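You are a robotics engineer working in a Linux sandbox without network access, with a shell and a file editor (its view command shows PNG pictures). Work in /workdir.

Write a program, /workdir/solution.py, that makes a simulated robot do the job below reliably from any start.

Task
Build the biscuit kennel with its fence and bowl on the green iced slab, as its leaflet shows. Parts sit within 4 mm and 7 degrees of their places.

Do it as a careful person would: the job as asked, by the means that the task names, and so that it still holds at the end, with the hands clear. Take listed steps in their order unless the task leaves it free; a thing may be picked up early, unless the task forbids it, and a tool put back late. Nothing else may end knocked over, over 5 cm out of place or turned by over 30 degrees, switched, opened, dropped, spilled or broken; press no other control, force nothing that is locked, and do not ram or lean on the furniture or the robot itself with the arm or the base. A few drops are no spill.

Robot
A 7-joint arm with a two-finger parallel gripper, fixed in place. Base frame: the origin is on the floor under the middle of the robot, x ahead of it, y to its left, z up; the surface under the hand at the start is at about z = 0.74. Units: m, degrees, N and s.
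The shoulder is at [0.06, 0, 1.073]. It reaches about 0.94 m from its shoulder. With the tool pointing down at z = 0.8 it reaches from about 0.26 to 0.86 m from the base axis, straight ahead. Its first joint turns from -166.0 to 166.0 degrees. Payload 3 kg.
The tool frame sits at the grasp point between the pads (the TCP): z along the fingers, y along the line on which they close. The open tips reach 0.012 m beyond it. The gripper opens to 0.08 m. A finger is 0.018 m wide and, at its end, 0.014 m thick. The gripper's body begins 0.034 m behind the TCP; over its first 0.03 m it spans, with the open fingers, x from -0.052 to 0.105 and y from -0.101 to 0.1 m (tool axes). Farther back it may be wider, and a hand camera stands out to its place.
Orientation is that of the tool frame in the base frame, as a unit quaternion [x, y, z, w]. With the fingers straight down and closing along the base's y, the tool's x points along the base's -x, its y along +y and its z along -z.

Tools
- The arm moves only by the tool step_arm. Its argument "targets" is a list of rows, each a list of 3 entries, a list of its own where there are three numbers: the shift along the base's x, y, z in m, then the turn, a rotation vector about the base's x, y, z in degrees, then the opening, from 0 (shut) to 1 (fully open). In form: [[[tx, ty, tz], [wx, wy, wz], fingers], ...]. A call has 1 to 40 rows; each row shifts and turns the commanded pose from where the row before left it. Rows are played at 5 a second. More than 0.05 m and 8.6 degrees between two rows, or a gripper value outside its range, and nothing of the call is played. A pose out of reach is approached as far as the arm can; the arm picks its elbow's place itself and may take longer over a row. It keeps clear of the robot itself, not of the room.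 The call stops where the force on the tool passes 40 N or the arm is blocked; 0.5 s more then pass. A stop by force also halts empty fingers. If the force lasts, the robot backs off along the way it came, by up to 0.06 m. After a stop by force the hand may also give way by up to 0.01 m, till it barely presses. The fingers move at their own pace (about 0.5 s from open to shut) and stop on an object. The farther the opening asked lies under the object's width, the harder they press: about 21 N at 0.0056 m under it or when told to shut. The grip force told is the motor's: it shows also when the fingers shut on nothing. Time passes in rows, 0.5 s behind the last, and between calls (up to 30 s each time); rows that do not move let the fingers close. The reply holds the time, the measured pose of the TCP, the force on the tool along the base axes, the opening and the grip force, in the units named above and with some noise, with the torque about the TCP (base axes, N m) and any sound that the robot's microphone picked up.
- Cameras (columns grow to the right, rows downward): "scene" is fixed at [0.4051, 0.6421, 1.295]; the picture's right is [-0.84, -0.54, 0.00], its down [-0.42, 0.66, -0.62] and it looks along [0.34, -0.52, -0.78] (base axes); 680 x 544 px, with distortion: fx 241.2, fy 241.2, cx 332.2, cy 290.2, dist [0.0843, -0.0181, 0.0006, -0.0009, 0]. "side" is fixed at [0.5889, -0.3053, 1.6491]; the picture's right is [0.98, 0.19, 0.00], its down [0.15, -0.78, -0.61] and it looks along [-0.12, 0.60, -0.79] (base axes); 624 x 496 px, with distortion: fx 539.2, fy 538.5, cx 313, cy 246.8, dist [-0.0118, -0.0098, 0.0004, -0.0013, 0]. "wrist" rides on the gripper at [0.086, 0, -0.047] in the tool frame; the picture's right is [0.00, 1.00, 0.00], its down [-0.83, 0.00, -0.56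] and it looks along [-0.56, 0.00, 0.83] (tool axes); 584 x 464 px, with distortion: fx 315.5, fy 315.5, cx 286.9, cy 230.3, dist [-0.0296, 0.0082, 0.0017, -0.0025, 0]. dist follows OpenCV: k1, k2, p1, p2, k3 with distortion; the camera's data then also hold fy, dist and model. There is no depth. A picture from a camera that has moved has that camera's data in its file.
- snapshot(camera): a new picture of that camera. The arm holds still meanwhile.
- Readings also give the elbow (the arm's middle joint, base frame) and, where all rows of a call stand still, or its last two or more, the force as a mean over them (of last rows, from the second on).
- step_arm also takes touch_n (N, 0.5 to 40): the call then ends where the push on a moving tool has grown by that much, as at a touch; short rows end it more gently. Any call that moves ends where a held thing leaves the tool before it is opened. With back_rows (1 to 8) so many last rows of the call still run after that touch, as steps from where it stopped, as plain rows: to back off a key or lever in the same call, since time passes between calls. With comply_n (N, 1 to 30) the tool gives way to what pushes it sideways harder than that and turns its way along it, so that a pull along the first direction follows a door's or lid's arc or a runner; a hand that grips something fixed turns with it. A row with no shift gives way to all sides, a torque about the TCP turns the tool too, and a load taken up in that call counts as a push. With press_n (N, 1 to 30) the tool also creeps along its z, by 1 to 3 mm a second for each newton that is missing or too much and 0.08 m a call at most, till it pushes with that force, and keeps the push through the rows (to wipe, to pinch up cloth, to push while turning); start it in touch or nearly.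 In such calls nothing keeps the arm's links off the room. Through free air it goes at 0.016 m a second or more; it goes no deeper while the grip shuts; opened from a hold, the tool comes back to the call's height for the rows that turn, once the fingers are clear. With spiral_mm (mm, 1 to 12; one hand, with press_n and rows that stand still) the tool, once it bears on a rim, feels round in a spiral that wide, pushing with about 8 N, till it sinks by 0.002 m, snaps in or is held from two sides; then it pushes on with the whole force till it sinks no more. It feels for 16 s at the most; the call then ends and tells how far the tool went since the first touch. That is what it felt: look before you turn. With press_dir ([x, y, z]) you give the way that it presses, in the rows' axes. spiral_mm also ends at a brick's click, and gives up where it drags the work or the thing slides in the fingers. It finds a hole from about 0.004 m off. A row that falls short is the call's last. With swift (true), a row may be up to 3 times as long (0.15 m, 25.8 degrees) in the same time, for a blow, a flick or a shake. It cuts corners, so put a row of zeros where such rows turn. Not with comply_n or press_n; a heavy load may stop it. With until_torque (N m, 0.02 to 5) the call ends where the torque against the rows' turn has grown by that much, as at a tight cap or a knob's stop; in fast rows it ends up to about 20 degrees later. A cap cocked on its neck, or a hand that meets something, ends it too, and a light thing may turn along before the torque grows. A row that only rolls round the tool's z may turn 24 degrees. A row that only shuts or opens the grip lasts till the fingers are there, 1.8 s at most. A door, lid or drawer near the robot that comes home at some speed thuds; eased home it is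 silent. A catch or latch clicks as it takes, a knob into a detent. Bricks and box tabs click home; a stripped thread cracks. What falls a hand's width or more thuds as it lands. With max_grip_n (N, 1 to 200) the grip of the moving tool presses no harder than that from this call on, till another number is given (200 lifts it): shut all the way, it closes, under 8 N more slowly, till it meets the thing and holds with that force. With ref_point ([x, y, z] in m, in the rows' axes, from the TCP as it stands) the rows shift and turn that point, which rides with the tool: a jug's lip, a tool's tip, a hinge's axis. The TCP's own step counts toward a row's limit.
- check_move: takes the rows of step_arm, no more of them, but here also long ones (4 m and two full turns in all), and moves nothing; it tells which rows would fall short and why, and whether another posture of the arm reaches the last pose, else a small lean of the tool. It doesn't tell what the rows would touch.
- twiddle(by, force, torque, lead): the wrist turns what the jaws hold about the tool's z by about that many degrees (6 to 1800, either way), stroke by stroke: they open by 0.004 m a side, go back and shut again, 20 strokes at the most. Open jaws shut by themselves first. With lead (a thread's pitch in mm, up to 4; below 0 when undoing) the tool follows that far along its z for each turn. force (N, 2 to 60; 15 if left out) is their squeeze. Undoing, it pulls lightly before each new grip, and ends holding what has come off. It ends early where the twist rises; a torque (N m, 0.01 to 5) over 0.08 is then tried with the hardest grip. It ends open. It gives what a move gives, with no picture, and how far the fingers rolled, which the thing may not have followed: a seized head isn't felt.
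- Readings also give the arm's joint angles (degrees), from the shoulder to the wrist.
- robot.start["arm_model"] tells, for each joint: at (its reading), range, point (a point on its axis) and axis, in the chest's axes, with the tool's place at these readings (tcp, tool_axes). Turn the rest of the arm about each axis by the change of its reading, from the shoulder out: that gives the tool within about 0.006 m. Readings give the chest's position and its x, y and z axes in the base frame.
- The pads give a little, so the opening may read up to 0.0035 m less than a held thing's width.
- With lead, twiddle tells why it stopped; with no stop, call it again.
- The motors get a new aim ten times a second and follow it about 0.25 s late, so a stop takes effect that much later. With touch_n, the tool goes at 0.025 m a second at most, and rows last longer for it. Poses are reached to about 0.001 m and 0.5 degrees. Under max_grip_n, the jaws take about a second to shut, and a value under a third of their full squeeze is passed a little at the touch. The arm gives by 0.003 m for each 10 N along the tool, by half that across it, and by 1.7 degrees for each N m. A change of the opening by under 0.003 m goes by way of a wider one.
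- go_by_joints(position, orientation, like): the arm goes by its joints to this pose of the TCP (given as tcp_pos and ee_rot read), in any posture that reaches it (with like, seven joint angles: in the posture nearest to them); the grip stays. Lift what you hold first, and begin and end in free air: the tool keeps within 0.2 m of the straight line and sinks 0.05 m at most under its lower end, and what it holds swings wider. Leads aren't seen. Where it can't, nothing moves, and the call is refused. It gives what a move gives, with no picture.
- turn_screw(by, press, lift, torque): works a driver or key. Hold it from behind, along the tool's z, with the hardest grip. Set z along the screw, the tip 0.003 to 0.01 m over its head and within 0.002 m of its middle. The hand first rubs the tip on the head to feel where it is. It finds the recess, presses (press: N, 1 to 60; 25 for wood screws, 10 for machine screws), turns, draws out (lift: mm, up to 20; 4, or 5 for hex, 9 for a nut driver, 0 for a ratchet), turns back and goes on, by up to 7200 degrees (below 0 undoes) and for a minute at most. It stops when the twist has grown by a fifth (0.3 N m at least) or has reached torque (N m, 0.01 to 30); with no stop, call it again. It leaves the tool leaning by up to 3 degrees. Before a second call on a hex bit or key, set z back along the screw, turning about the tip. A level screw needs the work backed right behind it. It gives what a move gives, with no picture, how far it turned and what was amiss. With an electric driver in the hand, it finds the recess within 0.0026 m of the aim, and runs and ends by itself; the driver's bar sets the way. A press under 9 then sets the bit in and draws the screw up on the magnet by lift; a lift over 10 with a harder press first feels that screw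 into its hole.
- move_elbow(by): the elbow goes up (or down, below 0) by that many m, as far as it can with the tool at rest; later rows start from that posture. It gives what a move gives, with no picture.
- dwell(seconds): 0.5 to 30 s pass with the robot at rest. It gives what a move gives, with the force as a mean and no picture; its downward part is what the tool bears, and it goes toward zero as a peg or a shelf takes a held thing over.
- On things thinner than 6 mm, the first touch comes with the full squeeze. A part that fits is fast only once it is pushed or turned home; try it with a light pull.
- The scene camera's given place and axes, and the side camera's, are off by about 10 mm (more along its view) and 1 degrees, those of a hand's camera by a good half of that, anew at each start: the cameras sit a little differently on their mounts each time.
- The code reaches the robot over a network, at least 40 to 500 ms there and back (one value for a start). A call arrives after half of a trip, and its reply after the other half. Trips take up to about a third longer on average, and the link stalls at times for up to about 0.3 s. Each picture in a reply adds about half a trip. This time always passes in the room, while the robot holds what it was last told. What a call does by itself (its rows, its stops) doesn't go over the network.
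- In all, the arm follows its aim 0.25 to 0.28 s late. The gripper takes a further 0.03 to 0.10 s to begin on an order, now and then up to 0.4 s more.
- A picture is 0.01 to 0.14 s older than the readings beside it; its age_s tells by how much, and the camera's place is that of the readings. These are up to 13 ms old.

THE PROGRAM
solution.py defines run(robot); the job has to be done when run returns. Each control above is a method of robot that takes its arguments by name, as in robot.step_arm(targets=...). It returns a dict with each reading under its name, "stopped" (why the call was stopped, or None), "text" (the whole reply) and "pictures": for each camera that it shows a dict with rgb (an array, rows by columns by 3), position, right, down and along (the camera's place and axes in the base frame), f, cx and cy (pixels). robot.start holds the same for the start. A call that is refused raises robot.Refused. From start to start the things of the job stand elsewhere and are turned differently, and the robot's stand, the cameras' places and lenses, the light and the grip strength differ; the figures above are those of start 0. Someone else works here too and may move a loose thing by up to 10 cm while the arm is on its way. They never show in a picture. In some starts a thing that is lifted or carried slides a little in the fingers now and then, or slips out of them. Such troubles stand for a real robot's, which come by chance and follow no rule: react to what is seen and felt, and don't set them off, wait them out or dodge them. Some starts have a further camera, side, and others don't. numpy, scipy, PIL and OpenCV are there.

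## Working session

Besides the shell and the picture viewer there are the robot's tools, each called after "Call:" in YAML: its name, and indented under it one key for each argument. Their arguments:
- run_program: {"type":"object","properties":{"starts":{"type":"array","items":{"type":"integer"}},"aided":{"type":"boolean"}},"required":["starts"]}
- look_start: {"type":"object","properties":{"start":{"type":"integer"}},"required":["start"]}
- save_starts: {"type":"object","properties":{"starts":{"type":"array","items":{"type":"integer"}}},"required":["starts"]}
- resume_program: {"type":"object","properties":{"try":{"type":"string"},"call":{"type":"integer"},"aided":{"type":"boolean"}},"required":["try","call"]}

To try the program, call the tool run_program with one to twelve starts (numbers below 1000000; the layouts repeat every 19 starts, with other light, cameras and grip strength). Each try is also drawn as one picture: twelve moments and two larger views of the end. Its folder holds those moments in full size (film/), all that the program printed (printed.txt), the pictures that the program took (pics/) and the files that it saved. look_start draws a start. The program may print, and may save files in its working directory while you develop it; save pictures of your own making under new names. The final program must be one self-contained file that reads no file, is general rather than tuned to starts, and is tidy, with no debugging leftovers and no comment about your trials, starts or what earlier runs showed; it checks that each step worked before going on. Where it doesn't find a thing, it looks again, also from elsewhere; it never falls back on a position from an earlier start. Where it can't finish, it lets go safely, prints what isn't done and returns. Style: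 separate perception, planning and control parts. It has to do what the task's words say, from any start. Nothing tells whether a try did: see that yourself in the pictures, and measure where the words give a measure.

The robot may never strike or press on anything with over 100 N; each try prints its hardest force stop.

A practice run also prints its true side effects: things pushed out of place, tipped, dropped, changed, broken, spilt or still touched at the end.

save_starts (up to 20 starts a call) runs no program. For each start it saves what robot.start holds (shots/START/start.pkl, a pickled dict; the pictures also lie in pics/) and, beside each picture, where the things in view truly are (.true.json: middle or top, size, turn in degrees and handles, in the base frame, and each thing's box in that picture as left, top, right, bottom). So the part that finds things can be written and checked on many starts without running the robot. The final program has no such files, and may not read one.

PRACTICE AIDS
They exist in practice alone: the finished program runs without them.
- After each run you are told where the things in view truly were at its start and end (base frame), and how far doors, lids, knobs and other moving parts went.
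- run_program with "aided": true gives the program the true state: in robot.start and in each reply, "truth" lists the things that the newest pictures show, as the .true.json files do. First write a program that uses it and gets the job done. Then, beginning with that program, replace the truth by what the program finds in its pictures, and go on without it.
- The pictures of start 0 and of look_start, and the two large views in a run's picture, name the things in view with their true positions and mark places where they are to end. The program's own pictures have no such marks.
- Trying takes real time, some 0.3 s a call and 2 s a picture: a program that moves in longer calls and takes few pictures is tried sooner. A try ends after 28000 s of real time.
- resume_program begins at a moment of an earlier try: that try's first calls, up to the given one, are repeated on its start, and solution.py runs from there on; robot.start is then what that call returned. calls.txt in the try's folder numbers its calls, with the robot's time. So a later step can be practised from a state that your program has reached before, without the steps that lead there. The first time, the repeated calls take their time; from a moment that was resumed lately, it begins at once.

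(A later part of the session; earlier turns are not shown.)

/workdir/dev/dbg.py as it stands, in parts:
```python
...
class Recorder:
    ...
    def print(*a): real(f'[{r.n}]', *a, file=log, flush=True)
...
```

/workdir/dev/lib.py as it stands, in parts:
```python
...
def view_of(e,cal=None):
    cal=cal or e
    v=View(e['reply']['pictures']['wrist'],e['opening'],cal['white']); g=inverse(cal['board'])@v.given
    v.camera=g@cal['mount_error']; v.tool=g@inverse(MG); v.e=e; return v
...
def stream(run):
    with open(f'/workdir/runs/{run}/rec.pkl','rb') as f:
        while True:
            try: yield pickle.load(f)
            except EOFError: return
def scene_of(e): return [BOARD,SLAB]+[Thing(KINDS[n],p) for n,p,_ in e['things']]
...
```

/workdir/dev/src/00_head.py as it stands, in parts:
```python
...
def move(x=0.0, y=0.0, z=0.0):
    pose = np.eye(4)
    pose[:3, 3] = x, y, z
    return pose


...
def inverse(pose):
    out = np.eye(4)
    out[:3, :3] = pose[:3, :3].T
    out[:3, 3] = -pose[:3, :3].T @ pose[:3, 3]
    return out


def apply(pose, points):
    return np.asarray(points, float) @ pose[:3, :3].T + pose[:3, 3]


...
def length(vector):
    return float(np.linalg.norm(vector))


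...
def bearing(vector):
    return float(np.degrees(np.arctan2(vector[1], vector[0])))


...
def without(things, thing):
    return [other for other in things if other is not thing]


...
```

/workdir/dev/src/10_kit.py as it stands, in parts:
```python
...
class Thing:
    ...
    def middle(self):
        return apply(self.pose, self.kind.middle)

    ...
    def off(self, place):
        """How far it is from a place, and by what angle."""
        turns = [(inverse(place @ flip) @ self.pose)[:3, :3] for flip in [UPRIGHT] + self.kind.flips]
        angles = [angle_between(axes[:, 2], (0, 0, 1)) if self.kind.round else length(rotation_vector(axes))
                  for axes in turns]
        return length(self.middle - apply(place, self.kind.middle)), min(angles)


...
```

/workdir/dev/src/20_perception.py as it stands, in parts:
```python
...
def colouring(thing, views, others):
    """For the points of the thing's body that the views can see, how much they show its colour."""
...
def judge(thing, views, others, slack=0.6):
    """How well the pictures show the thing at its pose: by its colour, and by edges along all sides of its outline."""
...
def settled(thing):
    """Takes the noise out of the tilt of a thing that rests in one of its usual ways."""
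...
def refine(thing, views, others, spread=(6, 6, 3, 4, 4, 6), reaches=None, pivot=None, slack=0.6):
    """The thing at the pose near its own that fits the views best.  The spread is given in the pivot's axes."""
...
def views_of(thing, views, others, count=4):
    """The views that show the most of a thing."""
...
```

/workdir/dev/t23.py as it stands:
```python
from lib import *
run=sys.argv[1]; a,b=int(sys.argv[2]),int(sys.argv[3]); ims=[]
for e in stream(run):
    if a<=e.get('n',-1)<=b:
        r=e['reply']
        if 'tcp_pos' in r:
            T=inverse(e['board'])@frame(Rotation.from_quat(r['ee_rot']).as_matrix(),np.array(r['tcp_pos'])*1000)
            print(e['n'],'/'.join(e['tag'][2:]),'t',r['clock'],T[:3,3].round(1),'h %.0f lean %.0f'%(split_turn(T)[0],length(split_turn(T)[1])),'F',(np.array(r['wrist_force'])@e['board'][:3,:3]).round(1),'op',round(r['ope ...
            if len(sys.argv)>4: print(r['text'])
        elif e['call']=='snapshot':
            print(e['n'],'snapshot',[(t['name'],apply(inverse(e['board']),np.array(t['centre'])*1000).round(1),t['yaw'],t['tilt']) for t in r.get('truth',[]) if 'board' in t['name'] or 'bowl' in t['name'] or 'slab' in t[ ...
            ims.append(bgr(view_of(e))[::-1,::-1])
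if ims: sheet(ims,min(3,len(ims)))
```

```bash
cd /workdir/dev; cat > t33.py <<'E'
from lib import *
# slab truth over time, relative to the program's board frame
for s in sys.argv[2:]:
    last=None; out=[]; fmax=0; 
    for e in stream(f'{sys.argv[1]}_start{s}'):
        r=e['reply']
        if 'wrist_force' in r and 'board' in e: 
            f=length(r['wrist_force'])
            if f>fmax: fmax=f; ft=(e['n'],e['tag'][-4:-1])
        if e.get('n',0)<48 or not r.get('pictures'): continue
        for t in r.get('truth',[]):
            if 'slab' in t['name']:
                c=np.array(t['centre'])*1000; p=apply(inverse(e['board']),c)[:2]-(0,55)
                key=(tuple(c[:2]),t['yaw'])
                if key!=last: out.append(f"{e['n']}:{p.round(1)},{t['yaw']-bearing(e['board'][:3,0]):.1f}")
                last=key
    print(s,' '.join(out),'fmax',round(fmax,1),ft)
E
python t33.py 013 57 60 63 65 66 69 70 71 72 73 74 75; python t23.py 013_start60 262 279 | cut -c1-150
```

```text
57 49:[-0.4  1. ],0.1 71:[0.3 0.3],-0.0 288:[-0.4  1. ],-0.0 335:[0.3 0.3],-0.0 fmax 4.5 (116, ['insert', 'rise', 'creep'])
60 49:[-0.2 -0.7],0.1 295:[0.5 0.1],0.0 339:[-0.2 -0.6],0.0 352:[-0.2 -2. ],0.0 372:[-0.9 -1.3],0.0 397:[-0.2 -0.6],0.0 457:[0.5 0.1],0.0 fmax 5.5 (393, ['insert', 'rise', 'creep'])
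63 48:[ 0.3 -0. ],-0.1 265:[-0.4  0.7],-0.1 fmax 10.5 (429, ['move_part', 'carry', 'travel'])
65 49:[-0.3 -0.5],0.1 91:[0.4 0.2],-0.0 195:[-0.3 -0.5],-0.0 339:[0.4 0.2],-0.0 fmax 6.6 (216, ['move_part', 'lift', 'creep'])
66 48:[-0.2 -0.8],-0.1 244:[ 0.5 -0. ],-0.1 fmax 2.0 (139, ['work_on', 'approach', 'travel'])
69 49:[-0.1 -0.5],0.0 307:[-0.7  0.2],-0.0 331:[-0.   0.9],-0.0 fmax 2.2 (183, ['work_on', 'move_part', 'examine'])
70 48:[-0.3  0.6],-0.0 334:[ 0.4 -0.1],-0.0 493:[-1.  -1.5],-1.0 fmax 3.5 (170, ['insert', 'rise', 'creep'])
71 49:[ 0.4 -0.1],0.1 306:[-0.3  0.6],-0.0 fmax 2.1 (475, ['insert', 'rise', 'creep'])
72 48:[-0.2 -0.8],-0.1 fmax 2.2 (286, ['insert', 'rise', 'creep'])
73 48:[-0.3 -0.2],0.2 fmax 4.6 (291, ['insert', 'rise', 'creep'])
74 49:[ 0.3 -0.1],-0.1 fmax 4.0 (373, ['insert', 'rise', 'creep'])
75 48:[-0.7  0.3],0.1 194:[-0.8 -1. ],0.0 222:[-0.1 -0.3],0.0 fmax 1.8 (124, ['lift', 'rise', 'creep'])
262 move_part/grasp/set_fingers/play t 583.5 [  40.9 -189.1   26.3] h 90 lean 8 F [-0.6 -0.2  0.7] op 12.9 42.5 2 None
263 move_part/lift/rise/creep/play t 585.8 [  40.7 -189.9   45.1] h 90 lean 8 F [-0.2 -0.1  0.1] op 12.9 43.0 7 None
264 move_part/carry/travel/play t 591.5 [111.7 -14.1  87.4] h 135 lean 8 F [-1.1 -0.6  0.3] op 12.9 43.1 24 None
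265 snapshot [('little carob bowl', array([64.1, 73.5, 26.5]), -52.0, 0), ('white baking board', array([-0.2, -0.8,  1.5]), -45.0, 0), ('iced lawn sla
266 move_part/insert/settle/creep/play t 593.8 [110.5 -11.8  77. ] h 135 lean 8 F [-0.3 -1.  -0.3] op 12.9 42.6 4 None
267 move_part/insert/settle/creep/play t 594.9 [111.2 -12.8  75.5] h 135 lean 8 F [ 0.1 -0.3 -0.9] op 12.9 42.4 1 None
268 move_part/insert/settle/creep/play t 595.9 [111.  -12.7  75.7] h 136 lean 8 F [-0.8 -0.4  0.7] op 12.9 43.0 1 None
269 move_part/insert/settle/creep/play t 596.9 [112.  -12.3  76.9] h 135 lean 8 F [ 0.6  0.1 -0.6] op 12.9 43.4 1 None
270 move_part/insert/rise/creep/play t 599.8 [111.9 -11.3  62.8] h 135 lean 8 F [-0.1 -0.9  0.2] op 12.9 42.5 18 stopped in row 10: the force on the t
271 move_part/insert/rise/creep/play t 601.5 [111.9 -12.   62.1] h 135 lean 8 F [-0.8 -0.4  1.5] op 12.9 43.4 9 stopped in row 4: the force on the too
272 snapshot [('little carob bowl', array([64.1, 73.5, 26.5]), -52.0, 0), ('white baking board', array([-0.2, -0.8,  1.5]), -45.0, 0), ('iced lawn sla
273 move_part/insert/rise/creep/play t 603.3 [112.9 -13.   64.6] h 135 lean 8 F [-0.3 -0.   0.1] op 12.9 43.2 1 None
274 move_part/insert/settle/creep/play t 604.7 [111.3 -13.   67.4] h 135 lean 2 F [-0.8  1.3 -0. ] op 12.9 43.1 3 None
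275 move_part/insert/settle/creep/play t 605.8 [111.4 -12.9  67.1] h 135 lean 2 F [ 0.1 -0.6 -0.4] op 12.9 42.9 1 None
276 move_part/insert/settle/creep/play t 606.8 [111.4 -11.5  66.2] h 135 lean 2 F [ 0.3  0.  -1.5] op 12.9 42.9 1 None
277 move_part/insert/settle/creep/play t 607.8 [111.5 -11.4  66.3] h 135 lean 2 F [ 0.  -0.3 -0.4] op 12.9 42.9 1 None
278 move_part/insert/rise/creep/play t 609.7 [112.1 -12.2  63.6] h 135 lean 2 F [-0.2 -0.6  0.6] op 12.9 43.6 11 stopped in row 5: the force on the to
279 move_part/insert/rise/creep/play t 611.3 [111.7 -11.2  63.6] h 135 lean 2 F [-0.2 -0.2  1.5] op 12.9 42.4 9 stopped in row 4: the force on the too
```

View /workdir/dev/a.png

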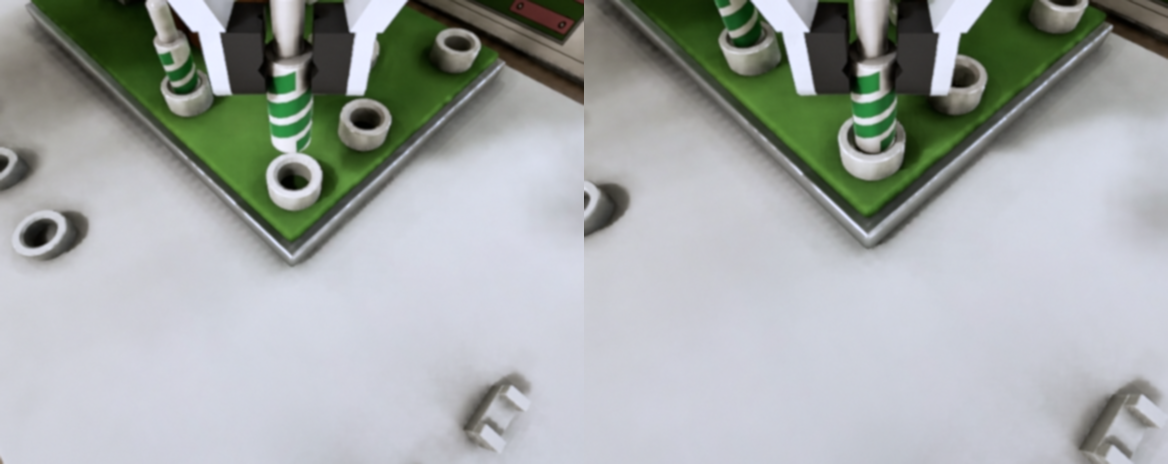

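```bash
cd /workdir/dev; cat > t34.py <<'E'
from lib import *
for s in sys.argv[2:]:
    sh=[]
    for e in stream(f'{sys.argv[1]}_start{s}'):
        if e['call']=='snapshot' and e['tag'][:2]==['build','search']:
            sh.append(e)
            if len(sh)==8: break
    vs=[view_of(e) for e in sh]; sc=scene_of(sh[-1]); out=[]
    for t in sc[2:]:
        oth=without(sc,t); b=views_of(t,vs,oth); c=colouring(t,b,oth); old=judge(t,b,oth); old2=judge(t,b,oth,1.2)
        new=settled(refine(t,b,oth)); d=t.off(new.pose)
        sft=[judge(Thing(t.kind,move(*m)@t.pose),b,oth,1.2) for m in ((4,0,0),(0,4,0),(0,0,4))]
        if old<.72 or d[0]>2: out.append(f'{t.kind.name[:6]}{t.middle[:2].round().astype(int)} old {old:.2f}/{old2:.2f} c {c.mean():.2f}x{len(c)} new {new.quality:.2f} d{d[0]:.1f} sh {max(sft):.2f}')
    print(s,' | '.join(out),flush=True)
    if s in('63','71'): pickle.dump((sh,),open(f'/tmp/insp{s}.pkl','wb'))
E
(python t34.py 013 57 60 63 65 66 69 > /tmp/a.txt 2>&1 & python t34.py 013 70 71 72 73 74 75 > /tmp/b.txt 2>&1; wait); cat /tmp/a.txt /tmp/b.txt; grep -h "held \[" ../runs/013_start63/log.txt | cut -c1-80 | awk '{printf "%s |", $0}' | sed 's/  */ /g; s/held//g'
```

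```text
57 closed[-49 100] old 0.48/0.55 c 0.68x63 new 0.58 d0.4 sh 0.32 | doorwa[-50  20] old 0.55/0.71 c 0.87x109 new 0.66 d0.8 sh 0.44 | side w[-9 60] old 0.56/0.56 c 0.79x232 new 0.54 d0.5 sh 0.37 | side w[-90  59] old 0.46/0.53 c 0.80x104 new 0.56 d4.7 sh 0.48 | bowl[64 74] old 0.71/0.78 c 0.94x411 new 0.72 d2.8 sh 0.54 | post[ 32 -14] old 0.57/1.02 c 0.83x66 new 0.97 d1.4 sh 0.32 | post[112 -12] old 0.66/0.68 c 0.51x46 new 0.71 d0.3 sh 0.27 | post[112  35] old 0.49/0.55 c 0.64x221 new 0.52 d0.9 sh 0.28 | post[113 115] old 0.65/0.68 c 0.60x219 new 0.69 d0.4 sh 0.30
60 closed[-49 101] old 0.37/0.59 c 0.79x63 new 0.54 d1.0 sh 0.31 | doorwa[-50  21] old 0.25/0.43 c 0.86x115 new 0.48 d1.4 sh 0.28 | side w[-10  61] old 0.27/0.49 c 0.82x222 new 0.66 d1.8 sh 0.32 | side w[-89  61] old 0.06/0.27 c 0.76x97 new 0.42 d4.6 sh 0.28 | roof[-86  58] old 0.35/0.94 c 0.96x265 new 0.91 d1.0 sh 0.42 | roof[-14  62] old 0.52/1.09 c 1.00x431 new 1.05 d1.2 sh 0.40 | ridge [-50  61] old 0.50/1.17 c 0.90x450 new 1.41 d1.6 sh 0.69 | post[ 33 -13] old 0.67/0.90 c 0.61x78 new 0.85 d0.5 sh 0.21 | post[111 -15] old 0.02/0.05 c 0.08x30 new 0.36 d2.8 sh 0.20 | post[111  34] old 0.32/0.50 c 0.57x220 new 0.47 d1.1 sh 0.28 | post[113 115] old 0.58/0.65 c 0.63x210 new 0.67 d0.5 sh 0.30
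63 closed[-49 101] old 0.32/0.52 c 0.81x65 new 0.56 d1.4 sh 0.37 | doorwa[-50  20] old 0.44/0.62 c 0.92x119 new 0.62 d1.0 sh 0.41 | side w[-90  60] old 0.72/0.76 c 0.88x102 new 0.70 d3.5 sh 0.50 | bowl[64 73] old 0.68/0.74 c 0.92x411 new 0.79 d3.3 sh 0.51 | post[112 -12] old 0.65/0.65 c 0.63x39 new 0.71 d0.9 sh 0.23 | post[112  35] old 0.17/0.18 c 0.30x250 new 0.17 d0.9 sh 0.09 | post[112 115] old 0.67/0.67 c 0.75x237 new 0.68 d0.4 sh 0.36
65 closed[-49  99] old 0.42/0.61 c 0.82x62 new 0.65 d1.3 sh 0.45 | doorwa[-49  21] old 0.39/0.73 c 0.94x100 new 0.68 d1.1 sh 0.32 | side w[-10  60] old 0.68/0.70 c 0.63x229 new 0.69 d0.5 sh 0.40 | bowl[64 73] old 0.49/0.76 c 0.87x356 new 0.67 d1.7 sh 0.50 | post[112 -13] old 0.46/0.59 c 0.55x49 new 0.57 d0.5 sh 0.21 | post[113  35] old 0.51/0.81 c 0.85x201 new 0.78 d0.9 sh 0.50
66 closed[-50 101] old 0.49/0.58 c 0.79x48 new 0.55 d0.7 sh 0.30 | doorwa[-50  20] old 0.62/0.81 c 0.94x112 new 0.74 d0.4 sh 0.58 | side w[-10  60] old 0.50/0.53 c 0.76x228 new 0.52 d0.4 sh 0.39 | side w[-90  61] old 0.60/0.65 c 0.81x103 new 0.60 d3.7 sh 0.40 | ridge [-51  61] old 0.69/1.69 c 0.97x473 new 1.55 d1.2 sh 0.80 | bowl[64 74] old 0.94/0.97 c 0.91x411 new 0.72 d2.0 sh 0.57 | post[113 -13] old 0.54/0.56 c 0.53x30 new 0.56 d0.3 sh 0.16 | post[112  35] old 0.51/0.55 c 0.76x226 new 0.52 d0.5 sh 0.35 | post[112 116] old 0.69/0.71 c 0.74x218 new 0.71 d0.5 sh 0.43
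69 closed[-50 101] old 0.57/0.64 c 0.83x65 new 0.49 d0.9 sh 0.38 | doorwa[-50  20] old 0.56/0.70 c 0.90x102 new 0.59 d0.3 sh 0.29 | side w[-10  60] old 0.65/0.69 c 0.66x218 new 0.68 d0.3 sh 0.43 | bowl[64 74] old 0.71/0.87 c 0.92x412 new 0.79 d0.7 sh 0.46 | post[ 32 -14] old 0.69/0.92 c 0.64x88 new 0.95 d0.9 sh 0.27 | post[112 -13] old 0.56/0.62 c 0.51x45 new 0.71 d0.8 sh 0.23 | post[112  35] old 0.47/0.53 c 0.83x248 new 0.58 d0.9 sh 0.33 | post[112 116] old 0.60/0.69 c 0.72x208 new 0.64 d0.8 sh 0.31
70 closed[-49 100] old 0.44/0.52 c 0.78x64 new 0.50 d0.9 sh 0.37 | doorwa[-50  20] old 0.50/0.55 c 0.83x103 new 0.57 d0.4 sh 0.34 | side w[-10  59] old 0.58/0.58 c 0.67x218 new 0.57 d0.6 sh 0.35 | side w[-91  61] old 0.41/0.59 c 0.86x98 new 0.59 d1.0 sh 0.52 | ridge [-50  60] old 0.46/0.70 c 0.93x459 new 1.47 d4.8 sh 0.72 | bowl[65 72] old 0.20/0.28 c 0.80x356 new 0.48 d3.4 sh 0.16 | post[ 32 -13] old 0.38/0.79 c 0.66x89 new 0.88 d1.1 sh 0.37 | post[112 -13] old 0.47/0.72 c 0.65x47 new 0.70 d1.0 sh 0.30 | post[113  34] old 0.67/0.81 c 0.81x196 new 0.71 d0.5 sh 0.38 | post[113 115] old 0.61/0.84 c 0.77x180 new 0.86 d1.2 sh 0.52
71 closed[-50 100] old 0.37/0.47 c 0.63x63 new 0.48 d0.8 sh 0.26 | doorwa[-50  21] old 0.42/0.67 c 0.88x112 new 0.65 d1.1 sh 0.36 | side w[-10  60] old 0.33/0.54 c 0.80x229 new 0.48 d4.7 sh 0.41 | side w[-90  60] old 0.36/0.48 c 0.78x103 new 0.54 d5.1 sh 0.45 | roof[-86  60] old 0.62/1.00 c 0.96x287 new 0.89 d0.7 sh 0.54 | roof[-14  60] old 0.55/1.06 c 1.00x432 new 1.01 d1.1 sh 0.58 | bowl[64 73] old 0.58/0.80 c 0.92x356 new 0.73 d1.8 sh 0.78 | post[ 32 -14] old 0.60/0.80 c 0.76x63 new 1.04 d1.2 sh 0.33 | post[112  36] old 0.62/0.64 c 0.84x225 new 0.69 d0.8 sh 0.35 | post[112 116] old 0.77/0.83 c 0.76x210 new 0.62 d2.3 sh 0.42
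72 closed[-50 100] old 0.39/0.56 c 0.71x58 new 0.56 d1.0 sh 0.36 | doorwa[-50  20] old 0.35/0.66 c 0.90x84 new 0.67 d1.1 sh 0.49 | side w[-10  61] old 0.65/0.67 c 0.61x202 new 0.66 d0.7 sh 0.42 | bowl[64 74] old 0.41/0.65 c 0.86x356 new 0.71 d2.6 sh 0.41 | post[ 32 -14] old 0.58/1.02 c 0.75x65 new 1.12 d1.1 sh 0.29 | post[112 -12] old 0.69/0.69 c 0.57x33 new 0.67 d0.6 sh 0.26 | post[112  36] old 0.44/0.48 c 0.69x263 new 0.44 d0.5 sh 0.28 | post[111 116] old 0.65/0.66 c 0.67x231 new 0.59 d0.2 sh 0.42
73 closed[-50 100] old 0.43/0.56 c 0.70x50 new 0.51 d0.2 sh 0.28 | doorwa[-50  20] old 0.35/0.67 c 0.88x97 new 0.63 d1.0 sh 0.47 | side w[-10  60] old 0.48/0.54 c 0.81x226 new 0.45 d4.7 sh 0.41 | side w[-90  60] old 0.50/0.52 c 0.77x97 new 0.51 d3.7 sh 0.43 | bowl[64 74] old 0.76/0.87 c 0.93x412 new 0.81 d2.4 sh 0.63 | post[113 -13] old 0.54/0.65 c 0.46x41 new 0.77 d0.8 sh 0.21 | post[112  35] old 0.53/0.66 c 0.62x217 new 0.63 d0.7 sh 0.19 | post[112 117] old 0.46/0.54 c 0.63x224 new 0.68 d1.5 sh 0.27
74 closed[-51 100] old 0.31/0.49 c 0.74x54 new 0.49 d1.3 sh 0.31 | doorwa[-49  20] old 0.36/0.52 c 0.91x110 new 0.48 d0.8 sh 0.42 | side w[-10  60] old 0.66/0.67 c 0.70x222 new 0.68 d0.6 sh 0.42 | bowl[64 73] old 0.71/0.82 c 0.89x412 new 0.62 d2.9 sh 0.45 | post[112 -13] old 0.07/0.11 c 0.17x13 new 0.13 d1.1 sh 0.11 | post[112  35] old 0.40/0.46 c 0.73x201 new 0.42 d0.5 sh 0.27 | side w[-91  60] old 0.58/0.65 c 0.90x96 new 0.64 d3.4 sh 0.45 | post[ 32 -13] old 0.63/0.72 c 0.49x64 new 0.84 d0.8 sh 0.34
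75 closed[-50 100] old 0.37/0.68 c 0.82x48 new 0.64 d0.9 sh 0.39 | doorwa[-50  20] old 0.38/0.70 c 0.92x92 new 0.70 d0.9 sh 0.42 | side w[-89  61] old 0.71/0.77 c 0.91x82 new 0.76 d1.1 sh 0.61 | post[113 -14] old 0.57/0.67 c 0.55x40 new 0.63 d0.7 sh 0.17 | post[112  35] old 0.56/0.59 c 0.81x247 new 0.56 d0.9 sh 0.34 | post[112 115] old 0.50/0.52 c 0.65x234 new 0.55 d1.5 sh 0.27
[61]  [-0.1 0.2 0.1 0.2 -0.1 -0. ] 1.04 |[82]  [ 0.2 0.3 0.2 -0. 0.1 -0.3] 1.06 |[101]  [ 0. 0.1 0.7 -0. -0. 0.2] 1.13 |[121]  [-0.1 0.7 0.6 0.2 -0.1 -0. ] 1.15 |[143]  [-0.1 -0.4 0.1 -0.1 -0.3 -0.6] 0.62 |[164]  [ 0.3 0.7 2.1 -0. 0.6 0.1] 0.59 |[189]  [ 0.1 0.4 0.1 -0. 0.4 0.1] 1.69 |[232]  [ 0.2 -0.1 1.9 -0. -0.1 -0. ] 0.63 |[256]  [ 0.3 0.1 0. 0.2 0.4 -0.1] 1.62 |[279]  [ 0.5 0. 0.3 0.2 0.7 -0. ] 1.18 |[303]  [ 0.6 0.3 0.3 -0.1 0.8 -0. ] 1.17 |[327]  [0.2 0.2 0.2 0.2 0.2 0. ] 1.34 |[347]  [-0. 0.4 0.1 -0. 1.1 0.2] 0.83 |[370]  [0.1 0.6 1.9 0. 0.7 0.1] 1.08 |[409]  [-0. 0.7 0.6 -0.1 -0.5 -0.1] 1.16 |[430]  [-0.1 0.6 0.5 -0.2 -0.2 -0. ] 0.64 |
```

```bash
cd /workdir; ls; wc -l dev/src/*; cat dev/build.sh; cat dev/dbg.py; cat dev/ed.py
```

```text
dev
pics
runs
shots
solution.py
start0
  140 dev/src/00_head.py
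  219 dev/src/10_kit.py
  582 dev/src/20_perception.py
  427 dev/src/30_planning.py
   84 dev/src/40_control.py
  359 dev/src/50_job.py
 1811 total
#!/bin/bash
cd /workdir; cat dev/src/[0-9]*.py "$@" > solution.py; python -c "import ast;ast.parse(open('/workdir/solution.py').read())"; wc -l solution.py


# ---------------------------------------------------------------------------------------------------- dev only
import pickle, sys, time, traceback
np.set_printoptions(suppress=True, precision=1, linewidth=200)
LIMIT, DROPS = 1500, {}
class Recorder:
    def __init__(s, robot):
        s.r, s.start, s.Refused, s.n, s.b = robot, robot.start, robot.Refused, 0, None
        s.f = open('rec.pkl', 'wb'); s.clock = 0; s.stops = ''; s.fate = {}
        s.rng = np.random.default_rng(int(robot.start['pictures']['wrist']['rgb'].sum()))
        pickle.dump(dict(call='start', reply=robot.start), s.f)
    def inject(s, k, tag):
        sc = s.b.scout
        if not (sc.held and 'carry' in tag and 'travel' in tag and 'free_hand' not in tag): return None
        seat = s.b.empty_seats()[0]
        if seat.name in s.fate: return None
        s.fate[seat.name] = s.rng.random() < DROPS.get(seat.kind.name, 0)
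        if not s.fate[seat.name]: return None
        rows = k['targets']; i = int(s.rng.integers(0, max(len(rows) - 3, 1))); op = (s.b.hold.width + 10) / 80
        r = s.r.step_arm(targets=(rows[:i] + [[a, b, op] for a, b, _ in rows[i:i + 3]])[:40])
        r = s.r.step_arm(targets=[[[0, 0, 0], [0, 0, 0], 0]] * 2)
        r['stopped'] = f'INJECTED drop at row {i}/{len(rows)}'
        return r
    def __getattr__(s, name):
        def call(**k):
            if s.clock > LIMIT: raise SystemError('dev time limit')
            tag = [f.name for f in traceback.extract_stack()[:-1]]; tag = tag[len(tag) - tag[::-1].index('run'):] if 'run' in tag else tag
            r = (name == 'step_arm' and s.inject(k, tag)) or getattr(s.r, name)(**k); s.n += 1
            e = dict(call=name, args=k, reply=r, tag=tag, n=s.n)
            if s.b:
                sc = s.b.scout
                e.update(board=s.b.reach.board, mount_error=sc.eye.mount_error, white=sc.eye.white, opening=s.b.arm.opening, told=s.b.arm.told,
                         things=[(t.kind.name, t.pose, any(q.takes(t) for q in s.b.seats)) for t in sc.things], held=sc.held and (sc.held.kind.name, sc.held.pose))
            pickle.dump(e, s.f); s.f.flush()
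            if 'clock' in r:
                s.clock = r['clock']
                st = [l for l in r['text'].split('\n') if l.startswith('stops so far')]
                if st and st[0] != s.stops: s.stops = st[0]; print(f'  !! call {s.n} t={s.clock:.0f} {tag} {st[0]} | {r["stopped"]}')
            return r
        return call
def show(t):
    return f"{t.kind.name} {t.pose[:3,3]} yaw {bearing(t.pose[:3,0]):.1f} tilt {angle_between(t.pose[:3,2],(0,0,1)):.1f} q {t.quality:.2f}"
real_run, RealBuilder = run, Builder
def run(robot):
    global DEBUG, print, Builder
    r = Recorder(robot); t0 = time.process_time(); DEBUG = True; log = open('log.txt', 'w'); real = print
    def print(*a): real(f'[{r.n}]', *a, file=log, flush=True)
    def Builder(robot): r.b = RealBuilder(robot); return r.b
    try: real_run(r)
    except Exception: traceback.print_exc(file=log)
    print('END', [s.name for s in r.b.empty_seats()][:1], 'clock', r.clock, 'calls', r.n, 'cpu', round(time.process_time() - t0)); print = real
def sub(f,a,b,n=1):
    f='/workdir/dev/src/'+f; s=open(f).read(); assert s.count(a)>=1,(f,a); open(f,'w').write(s.replace(a,b) if n==0 else s.replace(a,b,n))
def between(f,a,b,new):
    f='/workdir/dev/src/'+f; s=open(f).read(); i=s.index(a); j=s.index(b,i) if b else len(s); open(f,'w').write(s[:i]+new+s[j:])
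H,K,P,L,C,J='00_head.py','10_kit.py','20_perception.py','30_planning.py','40_control.py','50_job.py'
```

```bash
cd /workdir/dev/src; cat 00_head* 10_kit*
```

```text
"""Builds the biscuit kennel, its bowl and its fence on the iced slab.

Lengths are in mm and angles in degrees, except in the calls to the robot.  Poses are 4 x 4 matrices.  Most work is
done in the board frame: the origin lies on the baking board under its middle, x runs along the board toward the
fence, y toward the leaflet and z up.  The file has five parts: geometry, the kit, perception, planning and control,
followed by the job itself.
"""
import itertools
from collections import Counter
from contextlib import suppress
from dataclasses import dataclass, field
from functools import cache, cached_property

import cv2
import numpy as np
from scipy.spatial import ConvexHull
from scipy.spatial.transform import Rotation


class Trouble(Exception):
    """A step has not gone as planned."""


# ======================================================================================================================
# Geometry
# ======================================================================================================================

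def move(x=0.0, y=0.0, z=0.0):
    pose = np.eye(4)
    pose[:3, 3] = x, y, z
    return pose


def turn(x=0.0, y=0.0, z=0.0):
    """The pose that turns by this rotation vector."""
    pose = np.eye(4)
    pose[:3, :3] = cv2.Rodrigues(np.radians([x, y, z]).astype(float))[0]
    return pose


def frame(axes, place):
    pose = move(*place)
    pose[:3, :3] = Rotation.from_matrix(axes).as_matrix()
    return pose


def inverse(pose):
    out = np.eye(4)
    out[:3, :3] = pose[:3, :3].T
    out[:3, 3] = -pose[:3, :3].T @ pose[:3, 3]
    return out


def apply(pose, points):
    return np.asarray(points, float) @ pose[:3, :3].T + pose[:3, 3]


def twist(six):
    return move(*six[:3]) @ turn(*six[3:])


def rotation_vector(axes):
    return Rotation.from_matrix(axes).as_rotvec(degrees=True)


def difference(start, end):
    """Shift and rotation vector from one pose to another, in the axes that both are given in."""
    return np.r_[end[:3, 3] - start[:3, 3], rotation_vector(end[:3, :3] @ start[:3, :3].T)]


def far_apart(one, other, distance, angle):
    change = difference(one, other)
    return length(change[:3]) > distance or length(change[3:]) > angle


def length(vector):
    return float(np.linalg.norm(vector))


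def unit(vector):
    return np.asarray(vector, float) / max(length(vector), 1e-12)


def bearing(vector):
    return float(np.degrees(np.arctan2(vector[1], vector[0])))


def angle_between(a, b):
    return float(np.degrees(np.arccos(np.clip(unit(a) @ unit(b), -1, 1))))


def swing(start, end):
    """The smallest turn that takes one direction into another."""
    return turn(*unit(np.cross(start, end)) * angle_between(start, end))


def about(point, motion):
    """The motion, made about a point instead of the origin."""
    return move(*point) @ motion @ move(*-np.asarray(point))


def wrap(angle):
    return (angle + 180) % 360 - 180


def box(x0, x1, y0, y1, z0, z1):
    return np.array(list(itertools.product((x0, x1), (y0, y1), (z0, z1))), float)


def prism(outline, half):
    """A convex outline in the xz plane, drawn out along y."""
    return np.array([(x, y, z) for x, z in outline for y in (-half, half)], float)


def lathe(profile, sides=32):
    """A convex (radius, height) profile, turned about z."""
    around = np.arange(sides) * 2 * np.pi / sides
    return np.array([(r * np.cos(a), r * np.sin(a), z) for r, z in profile for a in around])


def mirrored(outline):
    return [(-x, z) for x, z in outline]


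def lattice(low, high, spacing):
    """Evenly spread points in a box, its faces included."""
    axes = [np.linspace(a, b, int(np.ceil((b - a) / spacing)) + 1) for a, b in zip(low, high)]
    return np.stack(np.meshgrid(*axes, indexing='ij'), axis=-1).reshape(-1, len(axes))


def some(points, count):
    return points[np.random.default_rng(0).permutation(len(points))[:count]]


def without(things, thing):
    return [other for other in things if other is not thing]


def ramp(value, zero, one):
    return np.clip((value - zero) / (one - zero), 0, 1)


# ======================================================================================================================
# The kit: shapes of the parts, of the slab and of the hand, and where the leaflet puts each part
# ======================================================================================================================

TABLE = -9.0                        # height of the table top
LAWN = 18.0                         # height of the slab's green icing
LAWN_MIDDLE, LAWN_SIZE = (0, 55), (260, 175)
KENNEL = move(-50, 60, LAWN)
SLOPE = 35.0                        # of the roof
SOCKETS = (32, -13), (112, -13), (112, 35), (112, 115)
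BOWL_RING = 64, 73
DOWN = np.diag([-1.0, 1.0, -1.0, 1.0])      # the tool pointing down, its camera looking along x


class Solid:
    """A convex piece of one colour.  Pieces of one group merge into a single outline."""

    def __init__(self, corners, colour='white', group=0):
        self.corners, self.colour, self.group = corners, colour, group
        self.planes = np.unique(ConvexHull(corners).equations.round(4), axis=0)
        self.middle = corners.mean(axis=0)
        self.radius = np.linalg.norm(corners - self.middle, axis=1).max()

    def distance(self, points):
        """How far outside the points are, at least; below zero inside."""
        return (points @ self.planes[:, :3].T + self.planes[:, 3]).max(axis=1)

    def surface(self, spacing):
        points = lattice(self.corners.min(axis=0), self.corners.max(axis=0), spacing)
        heights = points @ self.planes[:, :3].T + self.planes[:, 3]
        points = points - heights.max(axis=1, keepdims=True) * self.planes[heights.argmax(axis=1), :3]
        return points[(abs(heights.max(axis=1)) < spacing / 2) & (self.distance(points) < 0.3)]


@dataclass(eq=False)
class Kind:
    """A kind of thing.  The colour of its first solid is the one that it is known by."""
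    name: str
    solids: list
    round: bool = False                                 # about its z axis
    flips: list = field(default_factory=list)           # other poses in which it looks and fits the same
    rests: list = field(default_factory=list)           # turns in which it comes to rest, the usual one first
    stands: list = field(default_factory=list)          # turns to set it down in, the handiest first
    entry: float = 0.0                                  # height over its seat at which it is clear of its neighbours

    def __post_init__(self):
        self.colour = self.solids[0].colour
        self.corners = np.vstack([solid.corners for solid in self.solids])
        self.low, self.high = self.corners.min(axis=0), self.corners.max(axis=0)
        self.middle, self.radius = (self.low + self.high) / 2, length(self.high - self.low) / 2

    def distance(self, points, colour=None):
        return np.min([s.distance(points) for s in self.solids if colour in (None, s.colour)], axis=0)

    @cached_property
    def trim(self):
        """Its pieces of other colours, or else a speck."""
        return Kind(self.name, [s for s in self.solids if s.colour != self.colour] or [Solid(box(*(0, 0.01) * 3))])

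    @cached_property
    def cloud(self):
        """Points that cover its surface."""
        return np.vstack([self.corners] + [solid.surface(4) for solid in self.solids])

    @cached_property
    def core(self):
        """Points inside its coloured body."""
        points = lattice(self.low + 1.5, self.high - 1.5, 2.5)
        return some(points[self.distance(points, self.colour) < -1], 120)

    @cached_property
    def halo(self):
        """Points a little way outside it."""
        points = lattice(self.low - 9, self.high + 9, 3)
        return some(points[abs(self.distance(points) - 7) < 2], 160)


@dataclass(eq=False)
class Thing:
    kind: Kind
    pose: np.ndarray
    quality: float = 1.0            # how well the pictures bear the pose out, from 0 to 1

    @property
    def middle(self):
        return apply(self.pose, self.kind.middle)

    def distance(self, points):
        return self.kind.distance(apply(inverse(self.pose), points))

    def off(self, place):
        """How far it is from a place, and by what angle."""
        turns = [(inverse(place @ flip) @ self.pose)[:3, :3] for flip in [UPRIGHT] + self.kind.flips]
        angles = [angle_between(axes[:, 2], (0, 0, 1)) if self.kind.round else length(rotation_vector(axes))
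                  for axes in turns]
        return length(self.middle - apply(place, self.kind.middle)), min(angles)


def biscuit(outlines):
    """An upright biscuit from the convex pieces of its outline, each given for one side of its middle."""
    return [Solid(prism(side, 3.8), 'biscuit') for piece in outlines for side in (piece, mirrored(piece))]


def gable(arch):
    """A gable whose lower edge follows the arch from its middle to the slot for the side wall."""
    def top(x):
        return x, 99.8 - x * np.tan(np.radians(SLOPE))
    middle = [[a, b, top(b[0]), top(a[0])] for a, b in zip(arch, arch[1:]) if a[0] < b[0]]
    foot = [(35.2, 0.2), (44.8, 0.2), (44.8, 27.8), (35.2, 27.8)]
    leg = [(44.8, 0.2), (57.7, 0.2), top(57.7), top(44.8)]
    lip = [(51.8, 53.8), (57.2, 50.0), (66.4, 63.1), (61.0, 66.9)]
    return biscuit(middle + [foot, leg, lip])


def side_wall():
    return biscuit([[(0, 0.2), (33.2, 0.2), (35.2, 2.2), (35.2, 61.8), (0, 61.8)],
                    [(35.2, 29), (44.8, 29), (44.8, 61.8), (35.2, 61.8)],
                    [(44.8, 2.2), (46.8, 0.2), (57.7, 0.2), (57.7, 61.8), (44.8, 61.8)]])


def slab():
    (x, y), (long, wide) = LAWN_MIDDLE, LAWN_SIZE
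    layers = [box(-long / 2 + inset, long / 2 - inset, -wide / 2 + inset, wide / 2 - inset, -depth, -depth)
              for inset, depth in ((2, 0.2), (0.3, 2), (0.3, 5.5))]
    solids = [Solid(np.vstack(layers) + (x, y, LAWN), 'lawn')]
    icing = [lathe([(12, 0), (12, 11)]) + (*place, LAWN) for place in SOCKETS]
    icing.append(lathe([(21, 0), (21, 6)]) + (*BOWL_RING, LAWN))
    jaw = [(0, 0), (6, 0), (6, 9), (1.6, 9), (0, 6.8)]
    for row, side in itertools.product((-40, 40), (0, 180)):
        place = KENNEL @ move(y=row) @ turn(z=side)
        icing.append(apply(place @ move(x=58.8), prism(jaw, 4.9)))
        icing += [apply(place @ move(x=26.5) @ turn(z=way) @ move(x=4.8), prism(jaw, 6.3)) for way in (-90, 90)]
    return solids + [Solid(corners, group=1) for corners in icing]


def board():
    """The baking board with the low holders that the parts come in."""
    holders = [lathe([(12, 0), (12, 7)], 12) + (x, -111, 0) for x in (-100, -55, -10, 35)]
    holders += [box(-7, 7, 4.6, 11, 0, 10) * (1, side, 1) + (x, y, 0)
                for x in (-297, -243) for y in (-110, -35, 40, 115) for side in (-1, 1)]
    holders += [box(-4, 4, -16, 16, 0, 7) + (x, y, 0) for x in (230, 310) for y in (-135, -80, -25)]
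    return [Solid(corners) for corners in [box(-400, 400, -165, 165, TABLE, 0)] + holders]


ABOUT = turn(z=180)
UPRIGHT, ON_SIDE, ON_FACE, OVERTURNED = np.eye(4), turn(y=90), turn(x=90), turn(x=180)
PLATE = dict(flips=[ABOUT], rests=[UPRIGHT, ON_FACE])
GABLE = dict(stands=[UPRIGHT, turn(y=-82.1), ON_FACE], entry=14, **PLATE)
ARCH = [(0, 51), (8.5, 48.7), (14.7, 42.5), (17, 34), (17, 0.2), (35.2, 0.2)]

CLOSED_GABLE = Kind('closed gable', gable([(0, 0.2), (35.2, 0.2)]), **GABLE)
DOORWAY_GABLE = Kind('doorway gable', gable(ARCH), **GABLE)
GABLES = CLOSED_GABLE, DOORWAY_GABLE
WALL = Kind('side wall', side_wall(), stands=[UPRIGHT, ON_SIDE, ON_FACE], entry=82, **PLATE)
ROOF = Kind('roof', [Solid(box(-32.8, 32.8, -61.8, 61.8, 0.2, 6), 'cocoa'),
                     Solid(lathe([(8.9, 6), (8.9, 19), (4.3, 23.8)]), 'red', group=1)],
            flips=[ABOUT], rests=[UPRIGHT, turn(y=152.5)], stands=[UPRIGHT, turn(x=75), turn(y=152.5)], entry=18)
STICK = Kind('ridge stick', [Solid(lathe([(5.9, -58), (5.9, 58)]), 'red'),
                             Solid(lathe([(5.9, 58), (5.9, 61.8)])), Solid(lathe([(5.9, -58), (5.9, -61.8)]))],
             round=True, flips=[OVERTURNED], rests=[ON_SIDE], stands=[ON_SIDE], entry=14)
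BOWL = Kind('bowl', [Solid(lathe([(14.8, 0.2), (15.8, 1.2), (15.8, 17), (14.8, 18)]), 'carob')],
            round=True, rests=[UPRIGHT, ON_SIDE], stands=[UPRIGHT, turn(y=35), ON_SIDE], entry=14)
POST = Kind('post', [Solid(lathe([(6.9, 4), (6.9, 29)]), 'mint'),
                     Solid(lathe([(5.3, 0.1), (6.9, 2), (6.9, 4)])), Solid(lathe([(6.9, 29), (6.9, 33.6)])),
                     Solid(lathe([(3.9, 33.6), (3.9, 47.8), (2.2, 50)]))],
            round=True, rests=[UPRIGHT, ON_SIDE], stands=[UPRIGHT, ON_SIDE], entry=22)
RAIL = Kind('rail', [Solid(box(-53.8, 53.8, -10.8, 10.8, -3.8, 3.8), 'pink')],
            flips=[ABOUT, OVERTURNED, ABOUT @ OVERTURNED], rests=[UPRIGHT, ON_FACE], stands=[UPRIGHT, turn(x=64)],
            entry=22)

SLAB = Thing(Kind('slab', slab()), np.eye(4))
BOARD = Thing(Kind('board', board()), np.eye(4))
FINGER = Kind('finger', [Solid(box(-10, 10, 0, 14.5, -8, 12.5)),
                         Solid(np.vstack([box(-10, 10, 3, 15, -1, 0), box(-12, 12, 8, 29, -60, -22)]))])


def fingers(tool, opening):
    return [Thing(FINGER, tool @ side @ move(y=opening / 2)) for side in (UPRIGHT, ABOUT)]


def off_slab(x, y):
    """How far these places are from the slab, seen from above; below zero on it."""
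    return np.maximum(abs(x - LAWN_MIDDLE[0]) - LAWN_SIZE[0] / 2, abs(y - LAWN_MIDDLE[1]) - LAWN_SIZE[1] / 2)


def ground(x, y, margin=5):
    """The height of what lies under these places: table, board or slab, the slab with a margin around it."""
    return np.where(off_slab(x, y) <= margin, LAWN, np.where((abs(x) <= 400) & (abs(y) <= 165), 0.0, TABLE))


@dataclass(eq=False)
class Seat:
    name: str
    kind: Kind
    pose: np.ndarray
    drop: float = 0.0               # the part is let go this much higher, where the fingers have no room

    def takes(self, thing):
        """Whether the thing sits here, with a margin for the error of measuring it."""
        distance, angle = thing.off(self.pose)
        return thing.kind is self.kind and distance < 3 and angle < 5


def leaflet():
    """The places of all parts, in the leaflet's order."""
    ridge = KENNEL @ move(z=100)
    return [Seat('back gable', CLOSED_GABLE, KENNEL @ move(y=40)),
            Seat('front gable', DOORWAY_GABLE, KENNEL @ move(y=-40)),
            Seat('right wall', WALL, KENNEL @ move(x=40) @ turn(z=90)),
            Seat('left wall', WALL, KENNEL @ move(x=-40) @ turn(z=90)),
            Seat('left roof', ROOF, ridge @ turn(y=-SLOPE) @ move(x=-34.6)),
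            Seat('right roof', ROOF, ridge @ turn(y=SLOPE) @ move(x=34.6)),
            Seat('ridge stick', STICK, ridge @ move(z=6.3) @ turn(z=90) @ ON_SIDE, drop=4),
            Seat('bowl', BOWL, move(*BOWL_RING, LAWN)),
            *(Seat(f'post {n + 1}', POST, move(*place, LAWN)) for n, place in enumerate(SOCKETS)),
            Seat('side rail', RAIL, move(112, 75, LAWN + 38) @ turn(z=90)),
            Seat('front rail', RAIL, move(72, -13, LAWN + 38))]
```

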